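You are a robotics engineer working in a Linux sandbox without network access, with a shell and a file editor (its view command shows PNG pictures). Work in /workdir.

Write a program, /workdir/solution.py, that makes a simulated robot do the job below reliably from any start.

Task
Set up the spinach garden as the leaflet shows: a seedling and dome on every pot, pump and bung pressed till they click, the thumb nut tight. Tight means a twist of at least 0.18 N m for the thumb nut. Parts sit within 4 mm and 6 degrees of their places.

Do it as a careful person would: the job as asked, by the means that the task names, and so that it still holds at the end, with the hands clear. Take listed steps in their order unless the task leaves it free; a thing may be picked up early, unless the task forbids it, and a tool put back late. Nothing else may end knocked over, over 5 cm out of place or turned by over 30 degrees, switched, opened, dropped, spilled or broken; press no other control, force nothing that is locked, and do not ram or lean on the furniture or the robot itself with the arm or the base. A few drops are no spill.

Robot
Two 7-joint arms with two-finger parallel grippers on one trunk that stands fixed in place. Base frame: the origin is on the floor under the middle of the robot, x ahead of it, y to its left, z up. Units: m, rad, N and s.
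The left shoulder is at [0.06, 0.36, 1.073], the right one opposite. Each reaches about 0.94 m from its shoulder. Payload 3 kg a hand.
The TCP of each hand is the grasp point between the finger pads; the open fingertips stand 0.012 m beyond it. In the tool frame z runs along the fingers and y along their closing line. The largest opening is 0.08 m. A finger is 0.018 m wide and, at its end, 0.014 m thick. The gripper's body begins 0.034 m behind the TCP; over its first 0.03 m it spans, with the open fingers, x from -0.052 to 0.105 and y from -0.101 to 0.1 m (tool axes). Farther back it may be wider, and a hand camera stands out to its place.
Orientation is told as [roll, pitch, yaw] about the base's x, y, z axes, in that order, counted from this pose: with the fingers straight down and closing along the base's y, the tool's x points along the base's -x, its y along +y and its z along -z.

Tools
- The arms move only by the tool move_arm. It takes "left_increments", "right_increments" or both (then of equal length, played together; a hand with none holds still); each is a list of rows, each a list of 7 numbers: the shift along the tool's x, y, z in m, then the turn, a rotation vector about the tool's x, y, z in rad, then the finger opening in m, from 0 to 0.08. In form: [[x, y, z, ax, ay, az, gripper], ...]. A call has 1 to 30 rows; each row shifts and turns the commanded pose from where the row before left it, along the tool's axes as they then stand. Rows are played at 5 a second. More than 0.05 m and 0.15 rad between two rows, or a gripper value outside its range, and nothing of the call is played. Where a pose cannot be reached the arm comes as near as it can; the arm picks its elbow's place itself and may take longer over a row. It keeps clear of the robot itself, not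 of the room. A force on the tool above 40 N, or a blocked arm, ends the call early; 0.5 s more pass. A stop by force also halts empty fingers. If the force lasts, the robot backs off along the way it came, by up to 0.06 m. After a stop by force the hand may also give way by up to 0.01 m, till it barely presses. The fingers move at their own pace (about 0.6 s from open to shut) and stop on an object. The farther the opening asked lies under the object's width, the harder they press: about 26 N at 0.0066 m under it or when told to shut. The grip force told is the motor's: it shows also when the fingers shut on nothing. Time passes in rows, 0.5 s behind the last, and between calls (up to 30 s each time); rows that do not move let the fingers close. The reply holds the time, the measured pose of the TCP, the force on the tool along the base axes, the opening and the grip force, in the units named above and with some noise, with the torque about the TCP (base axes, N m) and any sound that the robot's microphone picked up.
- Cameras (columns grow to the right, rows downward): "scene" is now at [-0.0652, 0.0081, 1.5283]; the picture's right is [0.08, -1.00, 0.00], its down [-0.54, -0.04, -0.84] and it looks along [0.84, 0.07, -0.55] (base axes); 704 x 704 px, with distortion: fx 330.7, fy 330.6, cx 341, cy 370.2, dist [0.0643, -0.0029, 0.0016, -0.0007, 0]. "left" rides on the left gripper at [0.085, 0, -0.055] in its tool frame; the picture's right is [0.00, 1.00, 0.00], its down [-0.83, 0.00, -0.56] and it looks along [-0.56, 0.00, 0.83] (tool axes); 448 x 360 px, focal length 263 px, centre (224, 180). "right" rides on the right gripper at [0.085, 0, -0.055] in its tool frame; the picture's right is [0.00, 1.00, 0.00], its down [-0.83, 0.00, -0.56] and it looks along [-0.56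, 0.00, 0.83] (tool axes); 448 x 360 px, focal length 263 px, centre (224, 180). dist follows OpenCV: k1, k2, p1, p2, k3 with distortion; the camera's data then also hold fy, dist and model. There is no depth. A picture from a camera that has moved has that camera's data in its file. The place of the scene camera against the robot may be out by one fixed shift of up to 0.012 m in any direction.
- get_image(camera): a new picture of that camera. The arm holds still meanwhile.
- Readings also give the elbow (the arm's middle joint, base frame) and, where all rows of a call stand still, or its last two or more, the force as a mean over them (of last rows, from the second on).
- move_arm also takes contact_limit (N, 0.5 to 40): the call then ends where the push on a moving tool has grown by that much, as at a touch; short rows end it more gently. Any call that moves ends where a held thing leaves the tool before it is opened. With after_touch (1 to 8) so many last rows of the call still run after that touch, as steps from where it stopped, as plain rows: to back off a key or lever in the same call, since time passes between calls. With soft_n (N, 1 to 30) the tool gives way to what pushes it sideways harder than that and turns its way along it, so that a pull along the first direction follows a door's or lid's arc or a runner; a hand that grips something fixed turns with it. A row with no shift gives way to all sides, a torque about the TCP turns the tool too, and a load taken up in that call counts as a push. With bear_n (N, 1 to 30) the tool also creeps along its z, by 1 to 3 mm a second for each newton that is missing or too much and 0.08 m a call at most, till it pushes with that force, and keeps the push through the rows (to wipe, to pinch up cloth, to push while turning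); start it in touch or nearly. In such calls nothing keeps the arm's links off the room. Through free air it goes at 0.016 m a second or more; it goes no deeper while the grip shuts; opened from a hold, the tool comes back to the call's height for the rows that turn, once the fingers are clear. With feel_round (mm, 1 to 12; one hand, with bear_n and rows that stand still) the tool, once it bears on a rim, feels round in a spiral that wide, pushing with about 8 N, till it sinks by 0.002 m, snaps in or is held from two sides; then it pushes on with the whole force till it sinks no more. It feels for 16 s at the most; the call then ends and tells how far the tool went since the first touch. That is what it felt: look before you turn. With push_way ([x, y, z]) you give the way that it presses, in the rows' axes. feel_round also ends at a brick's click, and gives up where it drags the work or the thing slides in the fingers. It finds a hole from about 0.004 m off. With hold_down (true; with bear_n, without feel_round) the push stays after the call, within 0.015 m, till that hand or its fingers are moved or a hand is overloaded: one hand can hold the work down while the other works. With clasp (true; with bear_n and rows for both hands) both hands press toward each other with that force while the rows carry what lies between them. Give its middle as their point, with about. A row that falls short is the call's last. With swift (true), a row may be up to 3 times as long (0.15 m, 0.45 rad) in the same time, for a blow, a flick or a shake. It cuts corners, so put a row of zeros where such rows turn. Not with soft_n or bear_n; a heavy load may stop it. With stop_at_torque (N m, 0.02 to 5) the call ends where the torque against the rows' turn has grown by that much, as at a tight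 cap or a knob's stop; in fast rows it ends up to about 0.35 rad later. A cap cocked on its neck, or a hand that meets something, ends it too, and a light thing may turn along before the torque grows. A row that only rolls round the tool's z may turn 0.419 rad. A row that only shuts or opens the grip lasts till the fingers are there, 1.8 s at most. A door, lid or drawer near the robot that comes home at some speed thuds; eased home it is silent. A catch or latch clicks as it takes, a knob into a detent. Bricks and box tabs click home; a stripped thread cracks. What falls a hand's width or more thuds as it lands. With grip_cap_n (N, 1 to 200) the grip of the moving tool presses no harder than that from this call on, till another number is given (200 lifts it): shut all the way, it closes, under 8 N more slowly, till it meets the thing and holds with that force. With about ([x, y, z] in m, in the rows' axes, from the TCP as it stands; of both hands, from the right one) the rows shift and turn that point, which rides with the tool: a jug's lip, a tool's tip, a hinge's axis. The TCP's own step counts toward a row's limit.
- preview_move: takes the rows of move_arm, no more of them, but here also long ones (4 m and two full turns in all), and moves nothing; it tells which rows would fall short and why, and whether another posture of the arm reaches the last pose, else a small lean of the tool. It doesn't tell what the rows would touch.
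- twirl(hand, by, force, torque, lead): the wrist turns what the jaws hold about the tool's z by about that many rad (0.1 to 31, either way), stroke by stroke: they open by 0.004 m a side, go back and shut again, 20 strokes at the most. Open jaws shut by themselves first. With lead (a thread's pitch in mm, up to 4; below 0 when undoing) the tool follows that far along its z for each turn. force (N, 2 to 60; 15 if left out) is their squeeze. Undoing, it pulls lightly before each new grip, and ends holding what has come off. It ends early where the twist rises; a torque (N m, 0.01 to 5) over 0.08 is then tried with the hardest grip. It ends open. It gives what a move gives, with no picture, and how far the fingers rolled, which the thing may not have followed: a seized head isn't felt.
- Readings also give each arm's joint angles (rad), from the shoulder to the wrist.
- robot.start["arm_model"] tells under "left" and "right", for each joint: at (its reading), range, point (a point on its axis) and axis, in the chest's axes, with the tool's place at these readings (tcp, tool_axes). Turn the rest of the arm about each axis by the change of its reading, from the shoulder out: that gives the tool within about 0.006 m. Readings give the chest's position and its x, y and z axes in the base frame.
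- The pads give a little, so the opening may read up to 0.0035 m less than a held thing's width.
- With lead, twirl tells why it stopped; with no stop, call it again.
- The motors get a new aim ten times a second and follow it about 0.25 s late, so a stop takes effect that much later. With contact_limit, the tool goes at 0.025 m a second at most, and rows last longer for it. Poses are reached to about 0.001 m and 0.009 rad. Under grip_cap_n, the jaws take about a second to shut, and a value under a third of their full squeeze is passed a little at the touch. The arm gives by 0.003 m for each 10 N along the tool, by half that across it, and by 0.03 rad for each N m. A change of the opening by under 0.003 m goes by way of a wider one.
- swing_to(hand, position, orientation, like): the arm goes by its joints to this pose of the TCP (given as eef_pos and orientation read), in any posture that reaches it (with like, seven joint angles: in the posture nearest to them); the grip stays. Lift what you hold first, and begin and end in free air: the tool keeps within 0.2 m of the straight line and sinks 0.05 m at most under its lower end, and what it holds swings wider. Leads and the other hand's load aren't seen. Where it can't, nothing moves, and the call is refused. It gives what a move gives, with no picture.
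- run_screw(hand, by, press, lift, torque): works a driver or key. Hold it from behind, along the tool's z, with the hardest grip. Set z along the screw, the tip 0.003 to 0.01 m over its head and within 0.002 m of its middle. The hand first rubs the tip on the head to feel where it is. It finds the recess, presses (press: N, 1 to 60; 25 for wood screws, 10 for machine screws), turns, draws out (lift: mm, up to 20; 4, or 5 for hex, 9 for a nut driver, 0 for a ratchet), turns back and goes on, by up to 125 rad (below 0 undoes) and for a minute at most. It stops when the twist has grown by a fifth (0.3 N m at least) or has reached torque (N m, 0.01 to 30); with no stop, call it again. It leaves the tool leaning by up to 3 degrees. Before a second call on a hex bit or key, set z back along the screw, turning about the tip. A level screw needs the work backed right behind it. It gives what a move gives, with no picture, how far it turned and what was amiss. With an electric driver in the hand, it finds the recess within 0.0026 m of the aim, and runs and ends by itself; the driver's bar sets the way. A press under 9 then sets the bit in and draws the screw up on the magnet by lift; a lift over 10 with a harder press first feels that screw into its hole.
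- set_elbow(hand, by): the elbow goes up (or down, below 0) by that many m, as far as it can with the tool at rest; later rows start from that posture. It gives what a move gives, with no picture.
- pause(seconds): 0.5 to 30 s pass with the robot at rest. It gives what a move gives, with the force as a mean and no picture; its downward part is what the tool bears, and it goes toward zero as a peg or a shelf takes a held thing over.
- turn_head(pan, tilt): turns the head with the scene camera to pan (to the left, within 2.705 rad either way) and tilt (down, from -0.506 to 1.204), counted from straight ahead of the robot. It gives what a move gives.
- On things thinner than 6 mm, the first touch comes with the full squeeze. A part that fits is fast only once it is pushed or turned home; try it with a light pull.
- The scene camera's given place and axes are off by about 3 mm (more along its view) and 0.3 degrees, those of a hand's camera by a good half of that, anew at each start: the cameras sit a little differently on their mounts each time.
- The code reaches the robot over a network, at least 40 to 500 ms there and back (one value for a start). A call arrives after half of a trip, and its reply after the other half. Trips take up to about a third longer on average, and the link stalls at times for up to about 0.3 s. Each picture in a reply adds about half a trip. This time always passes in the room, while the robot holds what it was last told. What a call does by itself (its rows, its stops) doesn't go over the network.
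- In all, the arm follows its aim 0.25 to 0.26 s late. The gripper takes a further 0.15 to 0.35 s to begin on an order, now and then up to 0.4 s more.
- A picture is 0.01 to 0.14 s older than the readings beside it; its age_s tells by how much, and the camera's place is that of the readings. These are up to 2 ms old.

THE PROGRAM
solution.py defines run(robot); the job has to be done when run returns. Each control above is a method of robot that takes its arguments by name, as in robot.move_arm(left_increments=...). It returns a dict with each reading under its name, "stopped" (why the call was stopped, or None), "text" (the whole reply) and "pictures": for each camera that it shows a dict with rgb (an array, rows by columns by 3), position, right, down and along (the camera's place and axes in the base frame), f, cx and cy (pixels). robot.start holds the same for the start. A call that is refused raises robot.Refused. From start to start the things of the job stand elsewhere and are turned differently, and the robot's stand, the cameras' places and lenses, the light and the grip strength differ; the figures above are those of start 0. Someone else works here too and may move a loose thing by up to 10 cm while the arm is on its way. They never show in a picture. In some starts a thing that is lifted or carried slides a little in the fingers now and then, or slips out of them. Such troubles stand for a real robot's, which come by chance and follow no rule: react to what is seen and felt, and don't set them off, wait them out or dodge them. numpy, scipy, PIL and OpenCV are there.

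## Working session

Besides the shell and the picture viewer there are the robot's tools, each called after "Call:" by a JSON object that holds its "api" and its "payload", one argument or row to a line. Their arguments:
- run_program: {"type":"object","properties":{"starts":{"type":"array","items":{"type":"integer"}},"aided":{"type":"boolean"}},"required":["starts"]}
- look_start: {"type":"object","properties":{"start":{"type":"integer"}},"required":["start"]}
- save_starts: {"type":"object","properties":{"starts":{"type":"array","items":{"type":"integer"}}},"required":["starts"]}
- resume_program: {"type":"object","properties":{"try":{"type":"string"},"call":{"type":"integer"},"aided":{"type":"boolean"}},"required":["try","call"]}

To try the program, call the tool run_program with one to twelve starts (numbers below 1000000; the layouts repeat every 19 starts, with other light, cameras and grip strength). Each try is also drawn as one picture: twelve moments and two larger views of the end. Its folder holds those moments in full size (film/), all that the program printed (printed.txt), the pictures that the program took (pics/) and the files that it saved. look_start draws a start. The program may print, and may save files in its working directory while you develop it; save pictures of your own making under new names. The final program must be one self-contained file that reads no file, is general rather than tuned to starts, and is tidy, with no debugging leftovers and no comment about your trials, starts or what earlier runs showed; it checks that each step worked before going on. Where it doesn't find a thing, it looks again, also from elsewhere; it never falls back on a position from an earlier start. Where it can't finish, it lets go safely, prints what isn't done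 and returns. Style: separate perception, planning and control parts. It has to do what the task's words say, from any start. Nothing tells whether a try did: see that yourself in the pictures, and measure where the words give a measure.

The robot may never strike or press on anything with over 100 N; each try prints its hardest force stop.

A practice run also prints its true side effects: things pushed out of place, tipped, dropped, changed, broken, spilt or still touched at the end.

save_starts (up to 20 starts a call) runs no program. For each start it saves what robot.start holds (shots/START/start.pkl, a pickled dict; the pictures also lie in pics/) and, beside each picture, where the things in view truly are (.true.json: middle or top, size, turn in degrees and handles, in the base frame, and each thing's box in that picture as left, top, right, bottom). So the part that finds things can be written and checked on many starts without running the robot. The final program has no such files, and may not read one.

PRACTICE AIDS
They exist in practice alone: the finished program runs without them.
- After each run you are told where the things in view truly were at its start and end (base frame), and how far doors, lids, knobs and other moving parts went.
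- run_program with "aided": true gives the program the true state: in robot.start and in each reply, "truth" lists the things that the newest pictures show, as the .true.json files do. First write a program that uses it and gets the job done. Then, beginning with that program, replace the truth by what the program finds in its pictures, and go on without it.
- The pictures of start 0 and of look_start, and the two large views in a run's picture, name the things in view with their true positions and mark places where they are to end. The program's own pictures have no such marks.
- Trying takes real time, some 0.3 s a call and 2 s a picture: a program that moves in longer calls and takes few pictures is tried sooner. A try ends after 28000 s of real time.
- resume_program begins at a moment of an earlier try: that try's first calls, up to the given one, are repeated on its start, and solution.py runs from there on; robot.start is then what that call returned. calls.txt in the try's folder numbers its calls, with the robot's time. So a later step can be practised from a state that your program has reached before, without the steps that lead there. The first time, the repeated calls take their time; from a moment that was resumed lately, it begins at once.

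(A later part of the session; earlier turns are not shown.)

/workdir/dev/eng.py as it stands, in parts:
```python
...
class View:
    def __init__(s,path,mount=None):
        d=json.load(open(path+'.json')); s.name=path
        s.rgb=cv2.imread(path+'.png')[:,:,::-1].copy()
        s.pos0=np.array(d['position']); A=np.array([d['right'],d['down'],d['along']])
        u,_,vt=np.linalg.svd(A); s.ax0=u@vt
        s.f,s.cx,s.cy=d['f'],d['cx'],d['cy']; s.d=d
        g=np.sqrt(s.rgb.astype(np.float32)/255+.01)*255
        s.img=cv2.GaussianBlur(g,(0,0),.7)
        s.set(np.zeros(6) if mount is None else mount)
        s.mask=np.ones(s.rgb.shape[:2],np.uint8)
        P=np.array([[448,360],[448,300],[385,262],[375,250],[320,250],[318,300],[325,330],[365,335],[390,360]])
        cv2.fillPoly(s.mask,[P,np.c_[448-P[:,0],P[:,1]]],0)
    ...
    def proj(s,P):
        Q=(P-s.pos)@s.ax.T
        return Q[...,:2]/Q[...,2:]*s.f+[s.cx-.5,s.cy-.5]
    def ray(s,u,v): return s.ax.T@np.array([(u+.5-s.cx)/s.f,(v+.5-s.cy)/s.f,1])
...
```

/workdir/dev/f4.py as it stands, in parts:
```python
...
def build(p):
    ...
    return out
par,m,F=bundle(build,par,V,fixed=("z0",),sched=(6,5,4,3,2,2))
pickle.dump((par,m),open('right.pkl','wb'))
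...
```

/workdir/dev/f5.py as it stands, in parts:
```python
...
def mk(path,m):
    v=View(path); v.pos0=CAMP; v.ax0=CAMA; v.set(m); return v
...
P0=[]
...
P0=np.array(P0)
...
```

View /workdir/tmp/a.png

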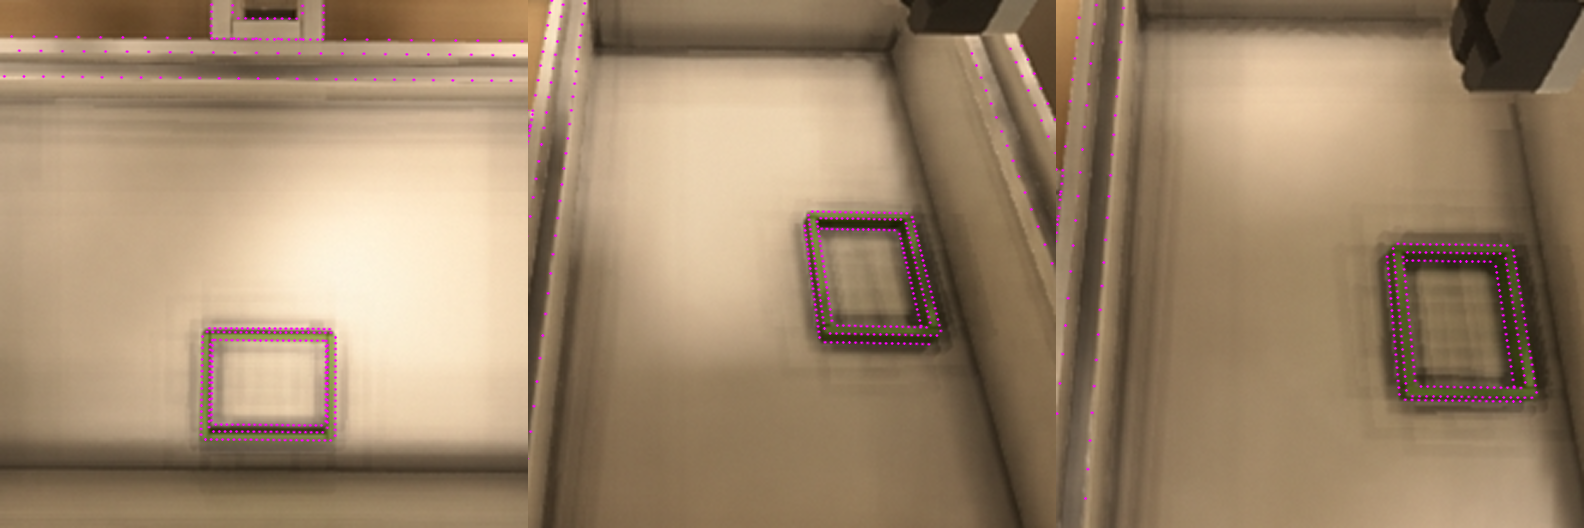

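```bash
cd /workdir
cd dev; sed -i 's/g=np.sqrt(s.rgb.astype(np.float32)\/255+.01)\*255/g=s.rgb.astype(np.float32)/' eng.py; sed -i 's/thr=3)/thr=2)/' eng.py
sed -i 's/^par,m,F=bundle(build,par,V,fixed=("z0",),sched=(6,5,4,3,2,2))/par,m=pickle.load(open("right.pkl","rb")); par.update(o_s=.003,b_s=.012)\npar,m,F=bundle(build,par,V,fixed=("z0","p_h"),mount0=m,sched=(2,2,1.5,1.5))/' f4.py; python3 f4.py; python3 f2.py; python3 f5.py
```

```text
n 13600 med 0.272
X=606.45 Y=-270.28 yaw=-16.00 pitch=67.99 row1=67.03 row2=135.16 row3=203.21 row4=270.40 p_r0=14.45 p_r1=15.86 p_fr=23.41 p_f0=32.25 p_f1=35.08 p_cr=17.19 p_ir=13.28 s_r0=10.85 s_r1=12.04 s_h=50.99 h_r=15.43 h_h=15.97 d_r=22.12 d_h=44.00 d_rt=16.02 d_top=50.18 k_r=9.19 k_0=50.55 k_1=62.96 k_s=4.74 kh_r=9.92 kh_h=24.89 b_r=16.72 b_0=7.75 b_1=19.14 b_s=9.65 n_r=14.38 n_0=3.50 n_1=15.96 n_i=2.80 u_w=28.97 u_l=39.05 u_h=29.54 u_nr=4.94 u_nh=43.48 u_ny=-0.07 u_nx=-0.03 o_w=17.42 o_h=175.36 o_t=11.72 o_th=191.71 o_s=2.95 o_sh=204.50 oh_w=26.72 oh_h=34.33 
mount [-0.4  -2.22 -0.69 -0.83  1.7   1.77] [0.05 0.05 0.05 0.23 0.2  0.15]
n 9038 med 0.231
dx=667.11 dy=342.41 dyaw=-80.12 dth=7.41 dw=133.96 dl=232.21 hx=20.02 hp=56.09 hr=16.95 sx=-38.04 sy=75.03 sr=5.49 bx=-38.01 by=-75.08 br=12.64 gx=-38.45 gw=11.21 gl=42.80 gh=19.65 lx=818.97 ly=330.15 lyaw=-81.63 lz=764.09 lw=65.11 ll=200.24 qx=67.74 qs=12.66 tw=32.08 tb=83.67 tz=1.92 tx=819.50 ty=25.26 tyaw=-110.27 W=143.87 Ln=241.72 wall=3.84 kx=86.84 ko=30.12 ki=18.43 kz=816.29 cx=-37.06 cy=0.18 cw=34.80 cl=46.17 cwi=28.98 cli=45.78 cz=755.61 lez=808.62 lew=4.11 tab=740.00 
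mount [ 0.13 -0.49  1.31 -2.45  0.59  1.39] [0.07 0.06 0.06 0.24 0.29 0.22]
L 1 [-0.35 -1.15  0.28 -0.27 -0.6 ]
L -1 [-0.25 -1.14  0.19 -0.4  -0.48]
R 1 [ 0.09 -1.57 -0.9  -1.05 -0.17]
R -1 [ 0.53 -0.85  0.06 -1.29 -1.03]
[[ 9.   38.66  9.05]
 [ 9.   49.14  9.03]
 [ 9.   48.79 -5.83]
 [-9.   48.52 -5.51]
 [-9.   40.6  -5.32]
 [-9.   40.45  1.05]]
```

```bash
cd /workdir/dev; cat >> f5.py <<'E'
res=np.array([np.mean(x) for x in zip([-0.35,-1.15,0.28,-0.27,-0.6],[-0.25,-1.14,0.19,-0.4,-0.48],[0.09,-1.57,-0.9,-1.05,-0.17],[0.53,-0.85,0.06,-1.29,-1.03])])
v=mk('../runs/003_start0/L12',ml)
U=v.proj(P0); lines=[]
for i in range(5):
    t=U[i+1]-U[i]; t/=np.linalg.norm(t); n=np.array([-t[1],t[0]]); lines.append((n,n@U[i]+res[i]))
Q=[U[0]+lines[0][0]*res[0]]+[np.linalg.solve([lines[i][0],lines[i+1][0]],[lines[i][1],lines[i+1][1]]) for i in range(4)]+[U[5]+lines[4][0]*res[4]]
for (u,w),x in zip(Q,xs):
    r=v.ray(u,w); print(np.round((v.pos+r*(x-v.pos[0])/r[0])*1000,2).tolist())
E
python3 f5.py | tail -6
mkdir -p ../src; cd ../src
cat > a_geometry.py <<'E'
"""Sets up the spinach garden in the order of its leaflet.

The file has five parts: geometry, the shapes of the kit, perception (fitting
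those shapes to the hand cameras' pictures), planning (grips, reach and ways)
and control (arm motions, and the job that strings them together).
Units are m, rad and N; sizes of shapes are written in mm.
"""
import cv2
import numpy as np
from scipy.spatial.transform import Rotation

MM = 0.001
QUARTER = np.pi / 2


class Trouble(Exception):
    """A step did not work out."""


# =============================================================================
# Geometry
# =============================================================================

def rotation(x=0.0, y=0.0, z=0.0):
    """Matrix of a rotation vector."""
    return Rotation.from_rotvec([x, y, z]).as_matrix()


def rotation_vector(matrix):
    return Rotation.from_matrix(matrix).as_rotvec()


def wrap(angle, period=2 * np.pi):
    return (angle + period / 2) % period - period / 2


class Pose:
    """A place p and axes R; `@` chains poses or maps points."""

    def __init__(self, p=(0, 0, 0), R=None):
        self.p = np.array(p, float)
        self.R = np.eye(3) if R is None else R

    def __matmul__(self, other):
        if isinstance(other, Pose):
            return Pose(self.R @ other.p + self.p, self.R @ other.R)
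        return np.asarray(other, float) @ self.R.T + self.p

    def inverse(self):
        return Pose(-self.R.T @ self.p, self.R.T)

    def moved(self, x=0.0, y=0.0, z=0.0):
        return Pose(self.p + [x, y, z], self.R)

    def at_height(self, z):
        return Pose([self.p[0], self.p[1], z], self.R)

    def nudged(self, step, frame):
        """Shifted by step[:3] and turned by step[3:] in the frame's axes, about its origin."""
        turn = rotation(*(frame.R @ step[3:]))
        return Pose(frame.p + turn @ (self.p - frame.p) + frame.R @ step[:3], turn @ self.R)

    @property
    def yaw(self):
        return float(np.arctan2(self.R[1, 0] - self.R[0, 1], self.R[0, 0] + self.R[1, 1]))

    @property
    def tilt(self):
        return float(np.arccos(np.clip(self.R[2, 2], -1, 1)))


def upright(x=0.0, y=0.0, z=0.0, yaw=0.0):
    return Pose([x, y, z], rotation(z=yaw))


def apart(a, b):
    """Level distance between two poses."""
    return float(np.hypot(*(a.p - b.p)[:2]))


FINGERS_DOWN = np.diag([-1.0, 1.0, -1.0])


def tool_pose(p, yaw=0.0, lean=0.0):
    """Tool at p with the fingers down, then leaning ahead and turned about the vertical."""
    return Pose(p, rotation(z=yaw) @ rotation(y=-lean) @ FINGERS_DOWN)


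E
cat > b_shapes.py <<'E'
# =============================================================================
# Shapes of the kit
# Each has its origin in the middle of its underside, x to its back, z up.
# =============================================================================

def line_samples(a, b, spacing=2 * MM, most=30):
    """Points along a straight edge, and its direction at each."""
    a, b = np.asarray(a, float), np.asarray(b, float)
    length = np.linalg.norm(b - a)
    count = int(np.clip(length / spacing, 3, most))
    share = (np.arange(count) + 0.8) / (count + 0.6)
    return a + share[:, None] * (b - a), np.tile((b - a) / length, (count, 1))


class Block:
    """A box, or a box-shaped hole. `edges` names the crisp ones: top, bottom, sides."""

    def __init__(self, x, y, depth, width, low, high, edges="", hole=False):
        self.middle = np.array([x, y, (low + high) / 2]) * MM
        self.half = np.array([depth, width, high - low]) * MM / 2
        self.edges, self.hole = edges, hole

    def contains(self, points, margin):
        return (np.abs(points - self.middle) < self.half - margin).all(-1)

    def samples(self, eye):
        ring = [(1, 1), (1, -1), (-1, -1), (-1, 1), (1, 1)]
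        ends = []
        for a, b in zip(ring, ring[1:]):
            ends += [((*a, 1), (*b, 1))] * ("t" in self.edges)
            ends += [((*a, -1), (*b, -1))] * ("b" in self.edges)
            ends += [((*a, -1), (*a, 1))] * ("s" in self.edges)
        return [line_samples(self.middle + self.half * a, self.middle + self.half * b) for a, b in ends]


class Round:
    """An upright cylinder or cone, or such a hole."""

    def __init__(self, x, y, r_low, r_high, low, high, edges="", hole=False):
        self.axis = np.array([x, y]) * MM
        self.radii = np.array([r_low, r_high]) * MM
        self.heights = np.array([low, high]) * MM
        self.edges, self.hole = edges, hole

    def radius(self, z):
        (r0, r1), (z0, z1) = self.radii, self.heights
        return r0 + (z - z0) * (r1 - r0) / (z1 - z0)

    def contains(self, points, margin):
        z = points[..., 2]
        off = np.hypot(points[..., 0] - self.axis[0], points[..., 1] - self.axis[1])
        return (z > self.heights[0] + margin) & (z < self.heights[1] - margin) & (off < self.radius(z) - margin)

    def samples(self, eye):
        found = []
        for name, r, z in zip("bt", self.radii, self.heights):
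            if name in self.edges:
                a = np.linspace(0, 2 * np.pi, int(np.clip(np.pi * r / MM, 16, 48)), endpoint=False)
                points = np.c_[self.axis + r * np.c_[np.cos(a), np.sin(a)], np.full(len(a), z)]
                found.append((points, np.c_[-np.sin(a), np.cos(a), 0 * a]))
        if "s" in self.edges:
            dx, dy = eye[:2] - self.axis
            spread = np.arccos(np.clip(self.radius(eye[2]) / max(np.hypot(dx, dy), MM), -1, 1))
            for a in np.arctan2(dy, dx) + np.array([spread, -spread]):
                out = np.array([np.cos(a), np.sin(a)])
                found.append(line_samples(*[(*(self.axis + r * out), z) for r, z in zip(self.radii, self.heights)]))
        return found


class Shape:
    """Solids and holes, laid on each other in order."""

    SIGHT_STEPS = np.r_[np.arange(0.8, 12, 0.8), np.arange(12, 130, 2.5)] * MM

    def __init__(self, name, pieces, colour=None, spots=(), is_round=False):
        self.name, self.pieces, self.is_round = name, pieces, is_round
        self.colour, self.spots = colour, np.array(spots, float).reshape(-1, 3) * MM

    def hides(self, points, eye):
        """Which points this shape covers from the eye (all in the shape's frame)."""
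        sight = eye - points
        sight /= np.linalg.norm(sight, axis=1, keepdims=True)
        probes = points[:, None] + sight[:, None] * self.SIGHT_STEPS[:, None]
        solid = np.zeros(probes.shape[:2], bool)
        for piece in self.pieces:
            if piece.hole:
                solid &= ~piece.contains(probes, -0.2 * MM)
            else:
                solid |= piece.contains(probes, 0.2 * MM)
        return solid.any(1)

    def outline(self, eye):
        """Edge points seen from the eye, and the edges' directions there."""
        found = [edge for piece in self.pieces for edge in piece.samples(eye)]
        points, directions = (np.vstack(column) for column in zip(*found))
        seen = ~self.hides(points, eye)
        return points[seen], directions[seen]


def ring(radius, z, count=8):
    return [(radius * np.cos(a), radius * np.sin(a), z) for a in np.linspace(0, 2 * np.pi, count, endpoint=False)]


POT_HOLES = [(20, y) for y in (84, 28, -28, -84)]
STICK_HOLE, BUNG_HOLE, DECK_HANDLE = (-38, 75), (-38, -75), (-38, 0)
CRADLE, SOCKET, LAMP_HOLE = (-36, 0), (87, 0), (68, 0)
RIM_HEIGHT = 76

TANK_PIECES = [
    Block(0, 0, 144, 242, 0, RIM_HEIGHT, "ts"), Block(0, 0, 136.2, 234.2, 68, RIM_HEIGHT, "t", hole=True),
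    Block(0, 0, 127, 225, 8, 68, hole=True),
    Block(*SOCKET, 30.2, 30.2, 0, RIM_HEIGHT, "t"), Block(*SOCKET, 18.7, 18.7, 20, RIM_HEIGHT, "t", hole=True)]
TANK = Shape("tank", TANK_PIECES + [
    Block(*CRADLE, 37.4, 47.3, 8, 16, "t"), Block(*CRADLE, 31.7, 41.7, 8, 16, hole=True)],
    "pale", [(x, y, RIM_HEIGHT) for x in (-70, 70) for y in (-90, -30, 30, 90)])


def deck_pieces(z, edges):
    holes = [(*hole, 17) for hole in POT_HOLES] + [(*STICK_HOLE, 5.5), (*BUNG_HOLE, 12.6)]
    return ([Block(0, 0, 134, 232.2, z, z + 8, edges)]
            + [Round(x, y, r, r, z, z + 8, "t", hole=True) for x, y, r in holes]
            + [Block(*DECK_HANDLE, 11.4, 43, z + 8, z + 27.7)])


DECK_SPOTS = [(x, y) for x in (-8, 52) for y in (-100, -56, 0, 56, 100)]
DECK = Shape("deck", deck_pieces(0, "t"), "green", [(*spot, 8) for spot in DECK_SPOTS])
GARDEN = Shape("tank with its deck", TANK_PIECES + deck_pieces(68, ""), "green",
               [(*spot, RIM_HEIGHT) for spot in DECK_SPOTS])
LAMP = Shape("lamp", [
    Block(0, 0, 65.2, 200.3, 2, 16, "t"), Block(58.2, 0, 51.2, 32.1, 0, 18, "ts"),
    Block(*LAMP_HOLE, 12.6, 12.6, 0, 18, "t", hole=True)],
    "pale", [(x, y, 16) for x in (-15, 15) for y in (-70, -25, 25, 70)])
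PUMP = Shape("pump", [Block(0, 0, 29.2, 39.2, 0, 29.6, "ts"), Round(0, 0, 4.9, 4.9, 29.6, 43.5, "ts")],
             "black", [(x, y, 29.6) for x in (-10, 10) for y in (-14, 14)])
BUNG = Shape("bung", [Round(0, 0, 12, 12, 0, 7.8), Round(0, 0, 16.7, 16.7, 7.8, 19.1, "tbs")],
             "blue", ring(9, 19), is_round=True)
STICK = Shape("level stick", [Round(0, 0, 4.7, 4.7, 0, 25), Round(0, 0, 4.7, 4.7, 25, 50.5, "s"),
                              Round(0, 0, 9.2, 9.2, 50.5, 63, "tbs")], "red", ring(4, 63), is_round=True)
POT = Shape("pot", [Round(0, 0, 14.4, 15.9, 0, 32.2, "s"), Round(0, 0, 23.4, 23.4, 32.2, 35.1, "tb"),
                    Round(0, 0, 17.2, 17.2, 35.1, 45, "ts"), Round(0, 0, 13.3, 13.3, 3, 45, "t", hole=True)],
            "black", ring(15, 45), is_round=True)
SEEDLING = Shape("seedling", [Round(0, 0, 10.9, 11.2, 0, 16), Round(0, 0, 11.2, 12, 16, 51, "ts")],
                 "brown", ring(0, 42, 1) + ring(5, 40, 4), is_round=True)
DOME = Shape("dome", [Round(0, 0, 22.1, 22.1, 0, 44, "bs"), Round(0, 0, 22.1, 16, 44, 50.2, "ts")],
             "pale", ring(9, 50), is_round=True)
POST = Shape("post", [Block(0, 0, 17.5, 17.5, 0, 35), Block(0, 0, 17.5, 17.5, 35, 175.4, "ts"),
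                      Block(0, 0, 11.7, 11.7, 175.4, 191.7, "ts"), Round(0, 0, 3, 3, 191.7, 204.5, "s")])
NUT = Shape("thumb nut", [Round(0, 0, 7, 7, 0, 3.5), Round(0, 0, 14.4, 14.4, 3.5, 16, "tbs"),
                          Round(0, 0, 2.8, 2.8, 0, 16, "t", hole=True)], "black", ring(8, 16), is_round=True)

# The kit's tray: where it holds its parts, from the middle of the row of pots.
TRAY_COLUMNS = (-102, -34, 34, 102)
TRAY_PLACES = {
    POT: [(0, y) for y in TRAY_COLUMNS], SEEDLING: [(67, y) for y in TRAY_COLUMNS],
    DOME: [(135.2, y) for y in TRAY_COLUMNS], PUMP: [(203.2, -102)], NUT: [(203.2, -34)],
    BUNG: [(203.2, 34)], STICK: [(203.2, 102)], POST: [(270.4, 0)]}
TRAY = Shape("tray", [piece for y in TRAY_COLUMNS for piece in (
    Round(0, y, 23.4, 23.4, 32.2, 35.1, "t"), Round(0, y, 17.2, 17.2, 35.1, 45),
    Round(67, y, 15.4, 15.4, 0, 16, "ts"), Round(67, y, 11.2, 12, 16, 51, "s"),
    Round(135.2, y, 22.1, 22.1, 0, 44, "bs"))] + [
    Block(203.2, -102, 29.2, 39.2, 0, 29.6, "t"), Round(203.2, -34, 14.4, 14.4, 3.5, 16, "t"),
    Round(203.2, 34, 16.7, 16.7, 7.8, 19.1, "t"), Round(203.2, 102, 9.2, 9.2, 50.5, 63, "tbs"),
    Block(270.4, 0, 26.7, 26.7, 0, 34.3, "ts")], "black", [(0, y, 40) for y in TRAY_COLUMNS])

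# Heights over the table at which the kit is laid out.
TRAY_LEVEL, DECK_LEVEL, LAMP_LEVEL = 8 * MM, 16 * MM, 8 * MM


E
cat > c_perception.py <<'E'
# =============================================================================
# Perception
# =============================================================================

# The hand camera in the tool frame: its axes are the picture's right, down and along.
CAMERA = Pose([0.085, 0, -0.0558], np.array([[0, -0.8269, -0.5624], [1, 0, 0], [0, -0.5624, 0.8269]]))
# Dark outline of one finger pad in the tool frame, with the fingers wide open.
PAD_OUTLINE = MM * np.array([
    PADS])
WIDE_OPEN = 0.08

# How loosely a fit may move a pose: shifts along, and turns about, x, y and z.
ON_LEVEL = np.array([0.02, 0.02, 1e-6, 1e-6, 1e-6, 0.1])
ANY_HEIGHT = np.array([0.02, 0.02, 0.01, 1e-6, 1e-6, 0.1])
ANY_WAY = np.array([0.01, 0.01, 0.01, 0.1, 0.1, 0.1])

COLOURS = {
    "black": lambda r, g, b, level: max(r, g, b) < 0.62 * level,
    "pale": lambda r, g, b, level: r + g + b > 1.7 * level and b > 0.45 * max(r, g),
    "green": lambda r, g, b, level: g > 0.95 * r and g > 1.6 * b,
    "blue": lambda r, g, b, level: b > 1.25 * r,
    "red": lambda r, g, b, level: r > 1.9 * g,
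    "brown": lambda r, g, b, level: r > 1.08 * g and g < 0.8 * level,
}


class View:
    """One picture of a hand camera, with the camera's place in the base frame."""

    BINS = 8

    def __init__(self, picture, opening, mount):
        left, _, right = np.linalg.svd(np.array([picture[axis] for axis in ("right", "down", "along")]).T)
        told = Pose(picture["position"], left @ right)
        self.tool = told @ CAMERA.inverse()
        self.camera = told @ mount
        self.focal = float(picture["f"])
        self.centre = np.array([picture["cx"], picture["cy"]]) - 0.5
        self.rgb = np.asarray(picture["rgb"])
        self.image = cv2.GaussianBlur(self.rgb.astype(np.float32), (0, 0), 0.7)
        self.size = np.array(self.image.shape[1::-1])
        self.level = float(np.median(self.image[..., 1]))
        self.clear = self.mask_fingers(opening)
        self.responses = None

    def project(self, points):
        local = (points - self.camera.p) @ self.camera.R
        return local[..., :2] / np.maximum(local[..., 2:], 0.005) * self.focal + self.centre

    def mask_fingers(self, opening):
        clear = np.zeros(self.image.shape[:2], np.uint8)
        clear[3:-3, 3:-3] = 1
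        pad = [(y, z) for y in (-2, 15.5) for z in (-7, 10.5)]
        shank = [(6, -5), (15.5, -5), (18, -35), (32, -35)]
        for side in (-1, 1):
            for section in (pad, shank):
                corners = [(x * MM, side * (opening / 2 + y * MM), z * MM) for x in (-10, 10) for y, z in section]
                pixels = np.round(self.project(self.tool @ corners)).astype(np.int32)
                cv2.fillConvexPoly(clear, cv2.convexHull(pixels), 0)
        return clear

    def shows(self, pixels):
        column, row = np.moveaxis(np.clip(np.round(pixels), 0, self.size - 1).astype(int), -1, 0)
        return self.clear[row, column] > 0

    def edge_pixels(self, points, directions):
        """Pixels of edge points, and the edges' normals in the picture."""
        pixels = self.project(points)
        along = self.project(points + 0.1 * MM * directions) - pixels
        along /= np.linalg.norm(along, axis=1, keepdims=True) + 1e-12
        return pixels, np.c_[-along[:, 1], along[:, 0]]

    def nearest_edges(self, pixels, normals, reach):
        """For each pixel: how far along its normal an edge lies, and how plain it is (0 to 1)."""
        steps = np.arange(-reach - 1, reach + 1.01, 0.5)
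        along = np.c_[-normals[:, 1], normals[:, 0]]
        profile = 0
        for side in (-1, 0, 1):
            grid = (pixels[:, None] + normals[:, None] * steps[:, None] + side * along[:, None]).astype(np.float32)
            profile = profile + cv2.remap(self.image, grid[..., 0], grid[..., 1], cv2.INTER_LINEAR,
                                          borderMode=cv2.BORDER_REPLICATE) / 3
        slope = np.linalg.norm(profile[:, 2:] - profile[:, :-2], axis=2)
        steps, inner = steps[1:-1], slope[:, 1:-1]
        peaks = (inner >= slope[:, 2:]) & (inner >= slope[:, :-2])
        merit = np.where(peaks, np.sqrt(inner) * np.exp(-(steps[1:-1] / reach) ** 2), 0)
        rows, best = np.arange(len(pixels)), merit.argmax(1) + 1
        before, peak, after = (slope[rows, best + shift] for shift in (-1, 0, 1))
        offsets = steps[best] + np.clip(0.25 * (before - after) / np.minimum(before - 2 * peak + after, -1e-6), -1, 1)
        contrast = peak / (profile[rows, best + 1].mean(1) + 25)
        return offsets, np.where(merit.max(1) > 0, np.clip((contrast - 0.02) / 0.05, 0, 1), 0)

    def edge_responses(self):
        """For each of some normal directions: how plain an edge runs near each pixel."""
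        if self.responses is None:
            gx, gy = (cv2.Sobel(self.image, cv2.CV_32F, *order, scale=1 / 8) for order in ((1, 0), (0, 1)))
            scale = self.image.mean(2) + 25
            angles = np.arange(self.BINS) * np.pi / self.BINS
            slopes = [np.linalg.norm(np.cos(a) * gx + np.sin(a) * gy, axis=2) / scale for a in angles]
            self.responses = []
            for index, slope in enumerate(slopes):
                plain = np.clip((slope - 2 * slopes[index - self.BINS // 2] - 0.01) / 0.06, 0, 1)
                spread = cv2.GaussianBlur(cv2.dilate(plain, np.ones((3, 3))), (0, 0), 1.2)
                self.responses.append(np.where(self.clear, spread, 0.25))
            self.responses = np.array(self.responses, np.float32)
        return self.responses

    def has_colour(self, shape, pose):
        """Whether the shape's colour shows where the pose puts it."""
        if shape.colour is None:
            return True
        pixels = self.project(pose @ shape.spots)
        pixels = np.round(pixels[self.shows(pixels)]).astype(int)
        if len(pixels) == 0:
            return False
        return bool(COLOURS[shape.colour](*np.median(self.image[pixels[:, 1], pixels[:, 0]], axis=0), self.level))


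class Sighting:
    """A fitted pose, the share of its outline that the picture bears out, and the share that is in view."""

    def __init__(self, pose, match, in_view):
        self.pose, self.match, self.in_view = pose, match, in_view


def robust_step(slopes, offsets, weights, leeway, drift, reach):
    """Least-squares step that brings model edges onto picture edges, held back by the leeway."""
    step = np.zeros(len(leeway))
    for _ in range(5):
        trust = weights / (1 + ((offsets - slopes @ step) / (0.3 * reach)) ** 2)
        normal = slopes.T @ (slopes * trust[:, None]) + np.diag(leeway ** -2.0)
        step = np.linalg.solve(normal, slopes.T @ (trust * offsets) - drift / leeway ** 2)
    return step


def visible_outline(view, shape, pose, covers=()):
    """Edge points and directions of a shape in the base frame, and the share of them in view."""
    points, directions = shape.outline(pose.inverse() @ view.camera.p)
    points, directions = pose @ points, directions @ pose.R.T
    seen = view.shows(view.project(points))
    for other, place in covers:
        if seen.any():
            back = place.inverse()
            seen[seen] = ~other.hides(back @ points[seen], back @ view.camera.p)
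    return points[seen], directions[seen], float(seen.mean()) if len(seen) else 0.0


def fit(view, shape, pose, leeway=ON_LEVEL, frame=None, covers=(), reaches=(5, 3, 2, 1.5)):
    """Refines a pose on the picture's edges; `covers` are shapes that may stand in front."""
    frame = frame or Pose(pose.p)
    start, drift = pose, np.zeros(6)
    for reach in reaches:
        points, directions, in_view = visible_outline(view, shape, pose, covers)
        if len(points) < 12:
            return Sighting(pose, 0.0, in_view)
        pixels, normals = view.edge_pixels(points, directions)
        offsets, weights = view.nearest_edges(pixels, normals, reach)
        motions = [np.tile(axis, (len(points), 1)) for axis in frame.R.T]
        motions += [np.cross(axis, points - frame.p - frame.R @ drift[:3]) for axis in frame.R.T]
        slopes = np.array([((view.project(points + 1e-6 * m) - pixels) * normals).sum(1) / 1e-6 for m in motions]).T
        if shape.is_round:
            slopes[:, 3:] -= np.outer(slopes[:, 3:] @ (frame.R.T @ pose.R[:, 2]), frame.R.T @ pose.R[:, 2])
        step = robust_step(slopes, offsets, weights, leeway, drift, reach)
        drift = drift + step
        pose = start.nudged(drift, frame)
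    match = float(np.mean(np.minimum(2 * weights, 1) * (np.abs(offsets - slopes @ step) < 0.9)))
    return Sighting(pose, match, in_view)


def outline_scores(view, shape, pose, shifts, covers=()):
    """How well the picture's edges agree with the shape at each of some shifts of its pose."""
    points, directions = shape.outline(pose.inverse() @ view.camera.p)
    points, directions = pose @ points, directions @ pose.R.T
    for other, place in covers:
        back = place.inverse()
        seen = ~other.hides(back @ points, back @ view.camera.p)
        points, directions = points[seen], directions[seen]
    if len(points) == 0:
        return np.zeros(len(shifts))
    stride = max(1, len(points) // 120)
    points, directions = points[::stride], directions[::stride]
    normals = view.edge_pixels(points, directions)[1]
    bins = np.round(np.arctan2(normals[:, 1], normals[:, 0]) * View.BINS / np.pi).astype(int) % View.BINS
    pixels = np.clip(np.round(view.project(points + shifts[:, None])), 0, view.size - 1).astype(int)
    return view.edge_responses()[bins, pixels[..., 1], pixels[..., 0]].mean(1)


def search(view, shape, guess, radius, turn=0.0, covers=(), leeway=ON_LEVEL, keep=4):
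    """Sightings of an upright shape within a radius and a turn of a guess, the best first."""
    distance = np.linalg.norm(guess.p - view.camera.p)
    pitch = 2.5 * distance / view.focal
    extent = np.abs(shape.outline(guess.inverse() @ view.camera.p)[0][:, :2]).max()
    yaws = np.linspace(-turn, turn, 2 * int(turn * extent / pitch / 1.5) + 1) if turn else [0.0]
    tiles = int(np.ceil(radius / max(0.03, extent)))
    half = radius / tiles
    offsets = np.linspace(-half, half, 2 * int(np.ceil(half / pitch)) + 1)
    shifts = np.array([(x, y, 0) for x in offsets for y in offsets])
    middles = (2 * np.arange(tiles) + 1 - tiles) * half
    hits = []
    for x, y, yaw in ((x, y, yaw) for x in middles for y in middles for yaw in yaws):
        pose = upright(guess.p[0] + x, guess.p[1] + y, guess.p[2], guess.yaw + (yaw if len(yaws) > 1 else 0))
        scores = outline_scores(view, shape, pose, shifts, covers)
        hits += [(scores[i], pose.moved(*shifts[i])) for i in np.argsort(-scores)[:12]]
    tried, found = [], []
    for _, pose in sorted(hits, key=lambda hit: -hit[0]):
        if len(tried) == keep:
            break
        if all(apart(pose, other) > 2.5 * pitch for other in tried) and view.has_colour(shape, pose):
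            tried.append(pose)
            found.append(fit(view, shape, pose, leeway, covers=covers))
    return sorted(found, key=lambda sighting: -sighting.match * min(1.0, 0.4 + sighting.in_view))


def mount_from_fingers(picture, opening):
    """How a hand camera sits on its mount, from where its wide open finger pads show; None if unclear."""
    edges = [line_samples(*(np.array(ends) + [0, (opening - WIDE_OPEN) / 2, 0]) * [1, side, 1], spacing=0.6 * MM, most=14)
             for side in (-1, 1) for ends in zip(PAD_OUTLINE, PAD_OUTLINE[1:])]
    view = View(picture, opening, Pose())
    told = view.camera
    points = view.tool @ np.vstack([edge[0][2:-2] for edge in edges])
    directions = np.vstack([edge[1][2:-2] for edge in edges]) @ view.tool.R.T
    normals = view.edge_pixels(points, directions)[1]

    def pixels_at(drift):
        view.camera = told @ Pose(drift[:3], rotation(*drift[3:]))
        return view.project(points)

    def darkness(drift):
        pixels = pixels_at(drift)
        inward = normals * np.sign((points - view.tool.p) @ view.tool.R[:, 1])[:, None]
        sides = [np.clip(pixels + 2 * way * inward, 0, view.size - 1).astype(int) for way in (-1, 1)]
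        outer, inner = (view.image[side[:, 1], side[:, 0]].sum(1) + 30 for side in sides)
        return np.minimum(np.log(outer / inner), 0.6).mean()

    span = np.arange(-5, 5.1, 1.0) * MM
    drift = max((np.array([x, y, z, 0, 0, 0]) for x in span for y in span for z in span), key=darkness)
    leeway = np.array([0.003, 0.003, 0.003, 0.0005, 0.0005, 0.002])
    for reach in (3, 2, 1.5):
        pixels = pixels_at(drift)
        offsets, weights = view.nearest_edges(pixels, normals, reach)
        slopes = np.array([((pixels_at(drift + 1e-6 * e) - pixels) * normals).sum(1) / 1e-6 for e in np.eye(6)]).T
        step = robust_step(slopes, offsets, weights, leeway, drift, reach)
        drift = drift + step
    if np.mean((weights > 0.5) & (np.abs(offsets - slopes @ step) < 0.7)) < 0.7:
        return None
    return drift


E
```

```text
[9.0, 38.66, 9.05]
[9.0, 49.62, 9.03]
[9.0, 49.21, -5.46]
[-9.0, 48.27, -5.77]
[-9.0, 40.39, -5.58]
[-9.0, 40.22, 0.97]
```

```bash
cd /workdir; python3 - <<'E'
s=open('src/c_perception.py').read()
s=s.replace("    PADS])","    (9, 38.66, 9.05), (9, 49.62, 9.03), (9, 49.21, -5.46), (-9, 48.27, -5.77), (-9, 40.39, -5.58), (-9, 40.22, 0.97)])")
s=s.replace("""        return None
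    return drift
""","""        return None
    return drift
""")
open('src/c_perception.py','w').write(s)
E
cat > dev/load.py <<'E'
import glob,json,pickle,time,os
for _f in sorted(glob.glob('/workdir/src/*.py')): exec(compile(open(_f).read(),_f,'exec'))
np.set_printoptions(suppress=True,linewidth=200)
def pic(path):
    d=json.load(open(path+'.json')); d['rgb']=cv2.imread(path+'.png')[:,:,::-1].copy(); return d
def mp(d): return Pose(d[:3],rotation(*d[3:]))
def draw(view,items,scale=1.5,gain=1.2):
    rgb=(255*(view.rgb/255.)**(1/gain)).astype(np.uint8)
    im=cv2.resize(rgb[:,:,::-1],None,fx=scale,fy=scale,interpolation=cv2.INTER_CUBIC)
    for sh,pose in items:
        P,_,_=visible_outline(view,sh,pose)
        for p in (view.project(P)+.5)*scale-.5: cv2.circle(im,tuple(int(a*16) for a in p),12,(255,0,255),-1,cv2.LINE_AA,4)
    return np.ascontiguousarray(im[::-1,::-1])
def grid(L,cols,out):
    L=list(L)
    while len(L)%cols: L.append(L[0]*0)
    cv2.imwrite(out,np.vstack([np.hstack(L[i:i+cols]) for i in range(0,len(L),cols)]))
def fmt(p): return f"{np.round(p.p*1000,1)} yaw {np.degrees(p.yaw):.1f} tilt {np.degrees(p.tilt):.1f}"
E
cat > dev/t1.py <<'E'
from load import *
for h in 'LR':
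    for i in range(0,14,3):
        t=time.time(); d=mount_from_fingers(pic(f'../runs/003_start0/{h}{i:02d}'),.08); print(h,i,None if d is None else np.round(d*1000,2),round(time.time()-t,2))
for i in range(19):
    d=pickle.load(open(f'../shots/{i}/start.pkl','rb')); out=[]
    for h in('left','right'):
        m=mount_from_fingers(d['pictures'][h],d[h+'_gripper_width']); out.append(None if m is None else np.round(m*1000,2))
    print(i,*out)
E
cd dev; python3 t1.py
```

```text
L 0 [ 0.19 -0.18  1.09  0.01  0.04  1.13] 0.08
L 3 [ 0.19 -0.21  1.07  0.01  0.04  1.4 ] 0.09
L 6 [ 0.22 -0.2   1.09  0.01  0.04  1.03] 0.08
L 9 [ 0.18 -0.18  1.13  0.01  0.04  0.97] 0.09
L 12 [ 0.18 -0.17  1.11  0.01  0.04  0.98] 0.08
R 0 [-0.36 -2.21 -0.6   0.02  0.05  2.11] 0.09
R 3 [-0.44 -2.35 -0.56  0.01  0.01  0.11] 0.08
R 6 [-0.38 -2.17 -0.58  0.02  0.05  1.67] 0.09
R 9 [-0.36 -2.2  -0.58  0.02  0.05  2.22] 0.09
R 12 [-0.36 -2.22 -0.6   0.02  0.05  2.18] 0.09
0 [ 0.2  -0.2   1.09  0.01  0.05  1.22] [-0.36 -2.25 -0.69  0.02  0.06  2.19]
1 [-1.74 -0.17  4.88  0.02 -0.05 -1.44] [-2.98 -1.2  -0.36  0.02 -0.05 -1.26]
2 [-1.51  1.15  0.62 -0.   -0.01 -0.12] [ 1.18 -0.25 -1.59  0.01  0.02 -0.18]
3 [-0.26 -1.8  -1.13  0.02  0.04  1.  ] [-0.79 -0.8  -3.2   0.01  0.03  1.52]
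4 [ 2.6  -0.69 -0.51  0.01  0.06  1.41] [-1.18  0.32 -0.45  0.02  0.02  1.23]
5 [ 0.79 -0.52  0.22  0.01  0.   -0.21] [-1.14 -1.15  0.9   0.02 -0.01  0.04]
6 [-1.84  1.74 -0.32 -0.   -0.    0.17] [-0.68  1.48 -2.29 -0.   -0.06 -2.35]
7 [-0.71 -1.04  0.14  0.01 -0.02 -1.18] [ 0.26  0.51 -1.56  0.   -0.04 -1.24]
8 [-1.23 -2.11 -0.38  0.02  0.01 -0.23] [-0.54 -0.77  3.49  0.03 -0.02 -0.12]
9 [ 1.23  1.08 -1.23 -0.    0.05  1.71] [ 0.37 -1.63 -0.99  0.02  0.06  2.26]
10 [-0.29 -1.14 -1.37  0.01 -0.02 -0.71] [0.71 0.16 1.1  0.01 0.07 2.86]
11 [-0.44 -1.61  0.71  0.01 -0.03 -1.19] [0.44 0.2  0.13 0.01 0.03 1.72]
12 [-1.26  0.55 -4.72  0.01 -0.01 -0.15] [-0.74 -0.02  0.29  0.02 -0.01 -0.31]
13 [ 1.72 -0.7  -1.12  0.01 -0.03 -0.9 ] [ 0.02 -0.12  0.85  0.02  0.    0.38]
14 [-0.25 -0.88 -0.88  0.01  0.07  2.48] [ 0.25 -1.67 -0.37  0.02 -0.05 -1.42]
15 [-0.02 -1.58  2.39  0.01  0.02  0.35] [ 2.49 -0.37  0.37  0.01  0.03  0.86]
16 [ 0.7   1.52  0.29 -0.    0.04  1.51] [-1.54  0.33 -0.95  0.01 -0.02 -0.58]
17 [ 1.12  1.15 -0.02 -0.    0.   -0.28] [ 0.62 -2.92 -1.74  0.03  0.01  0.78]
18 [ 0.63 -0.66 -1.09  0.01  0.07  2.15] [-1.65  0.82 -0.73  0.01 -0.    0.19]
```

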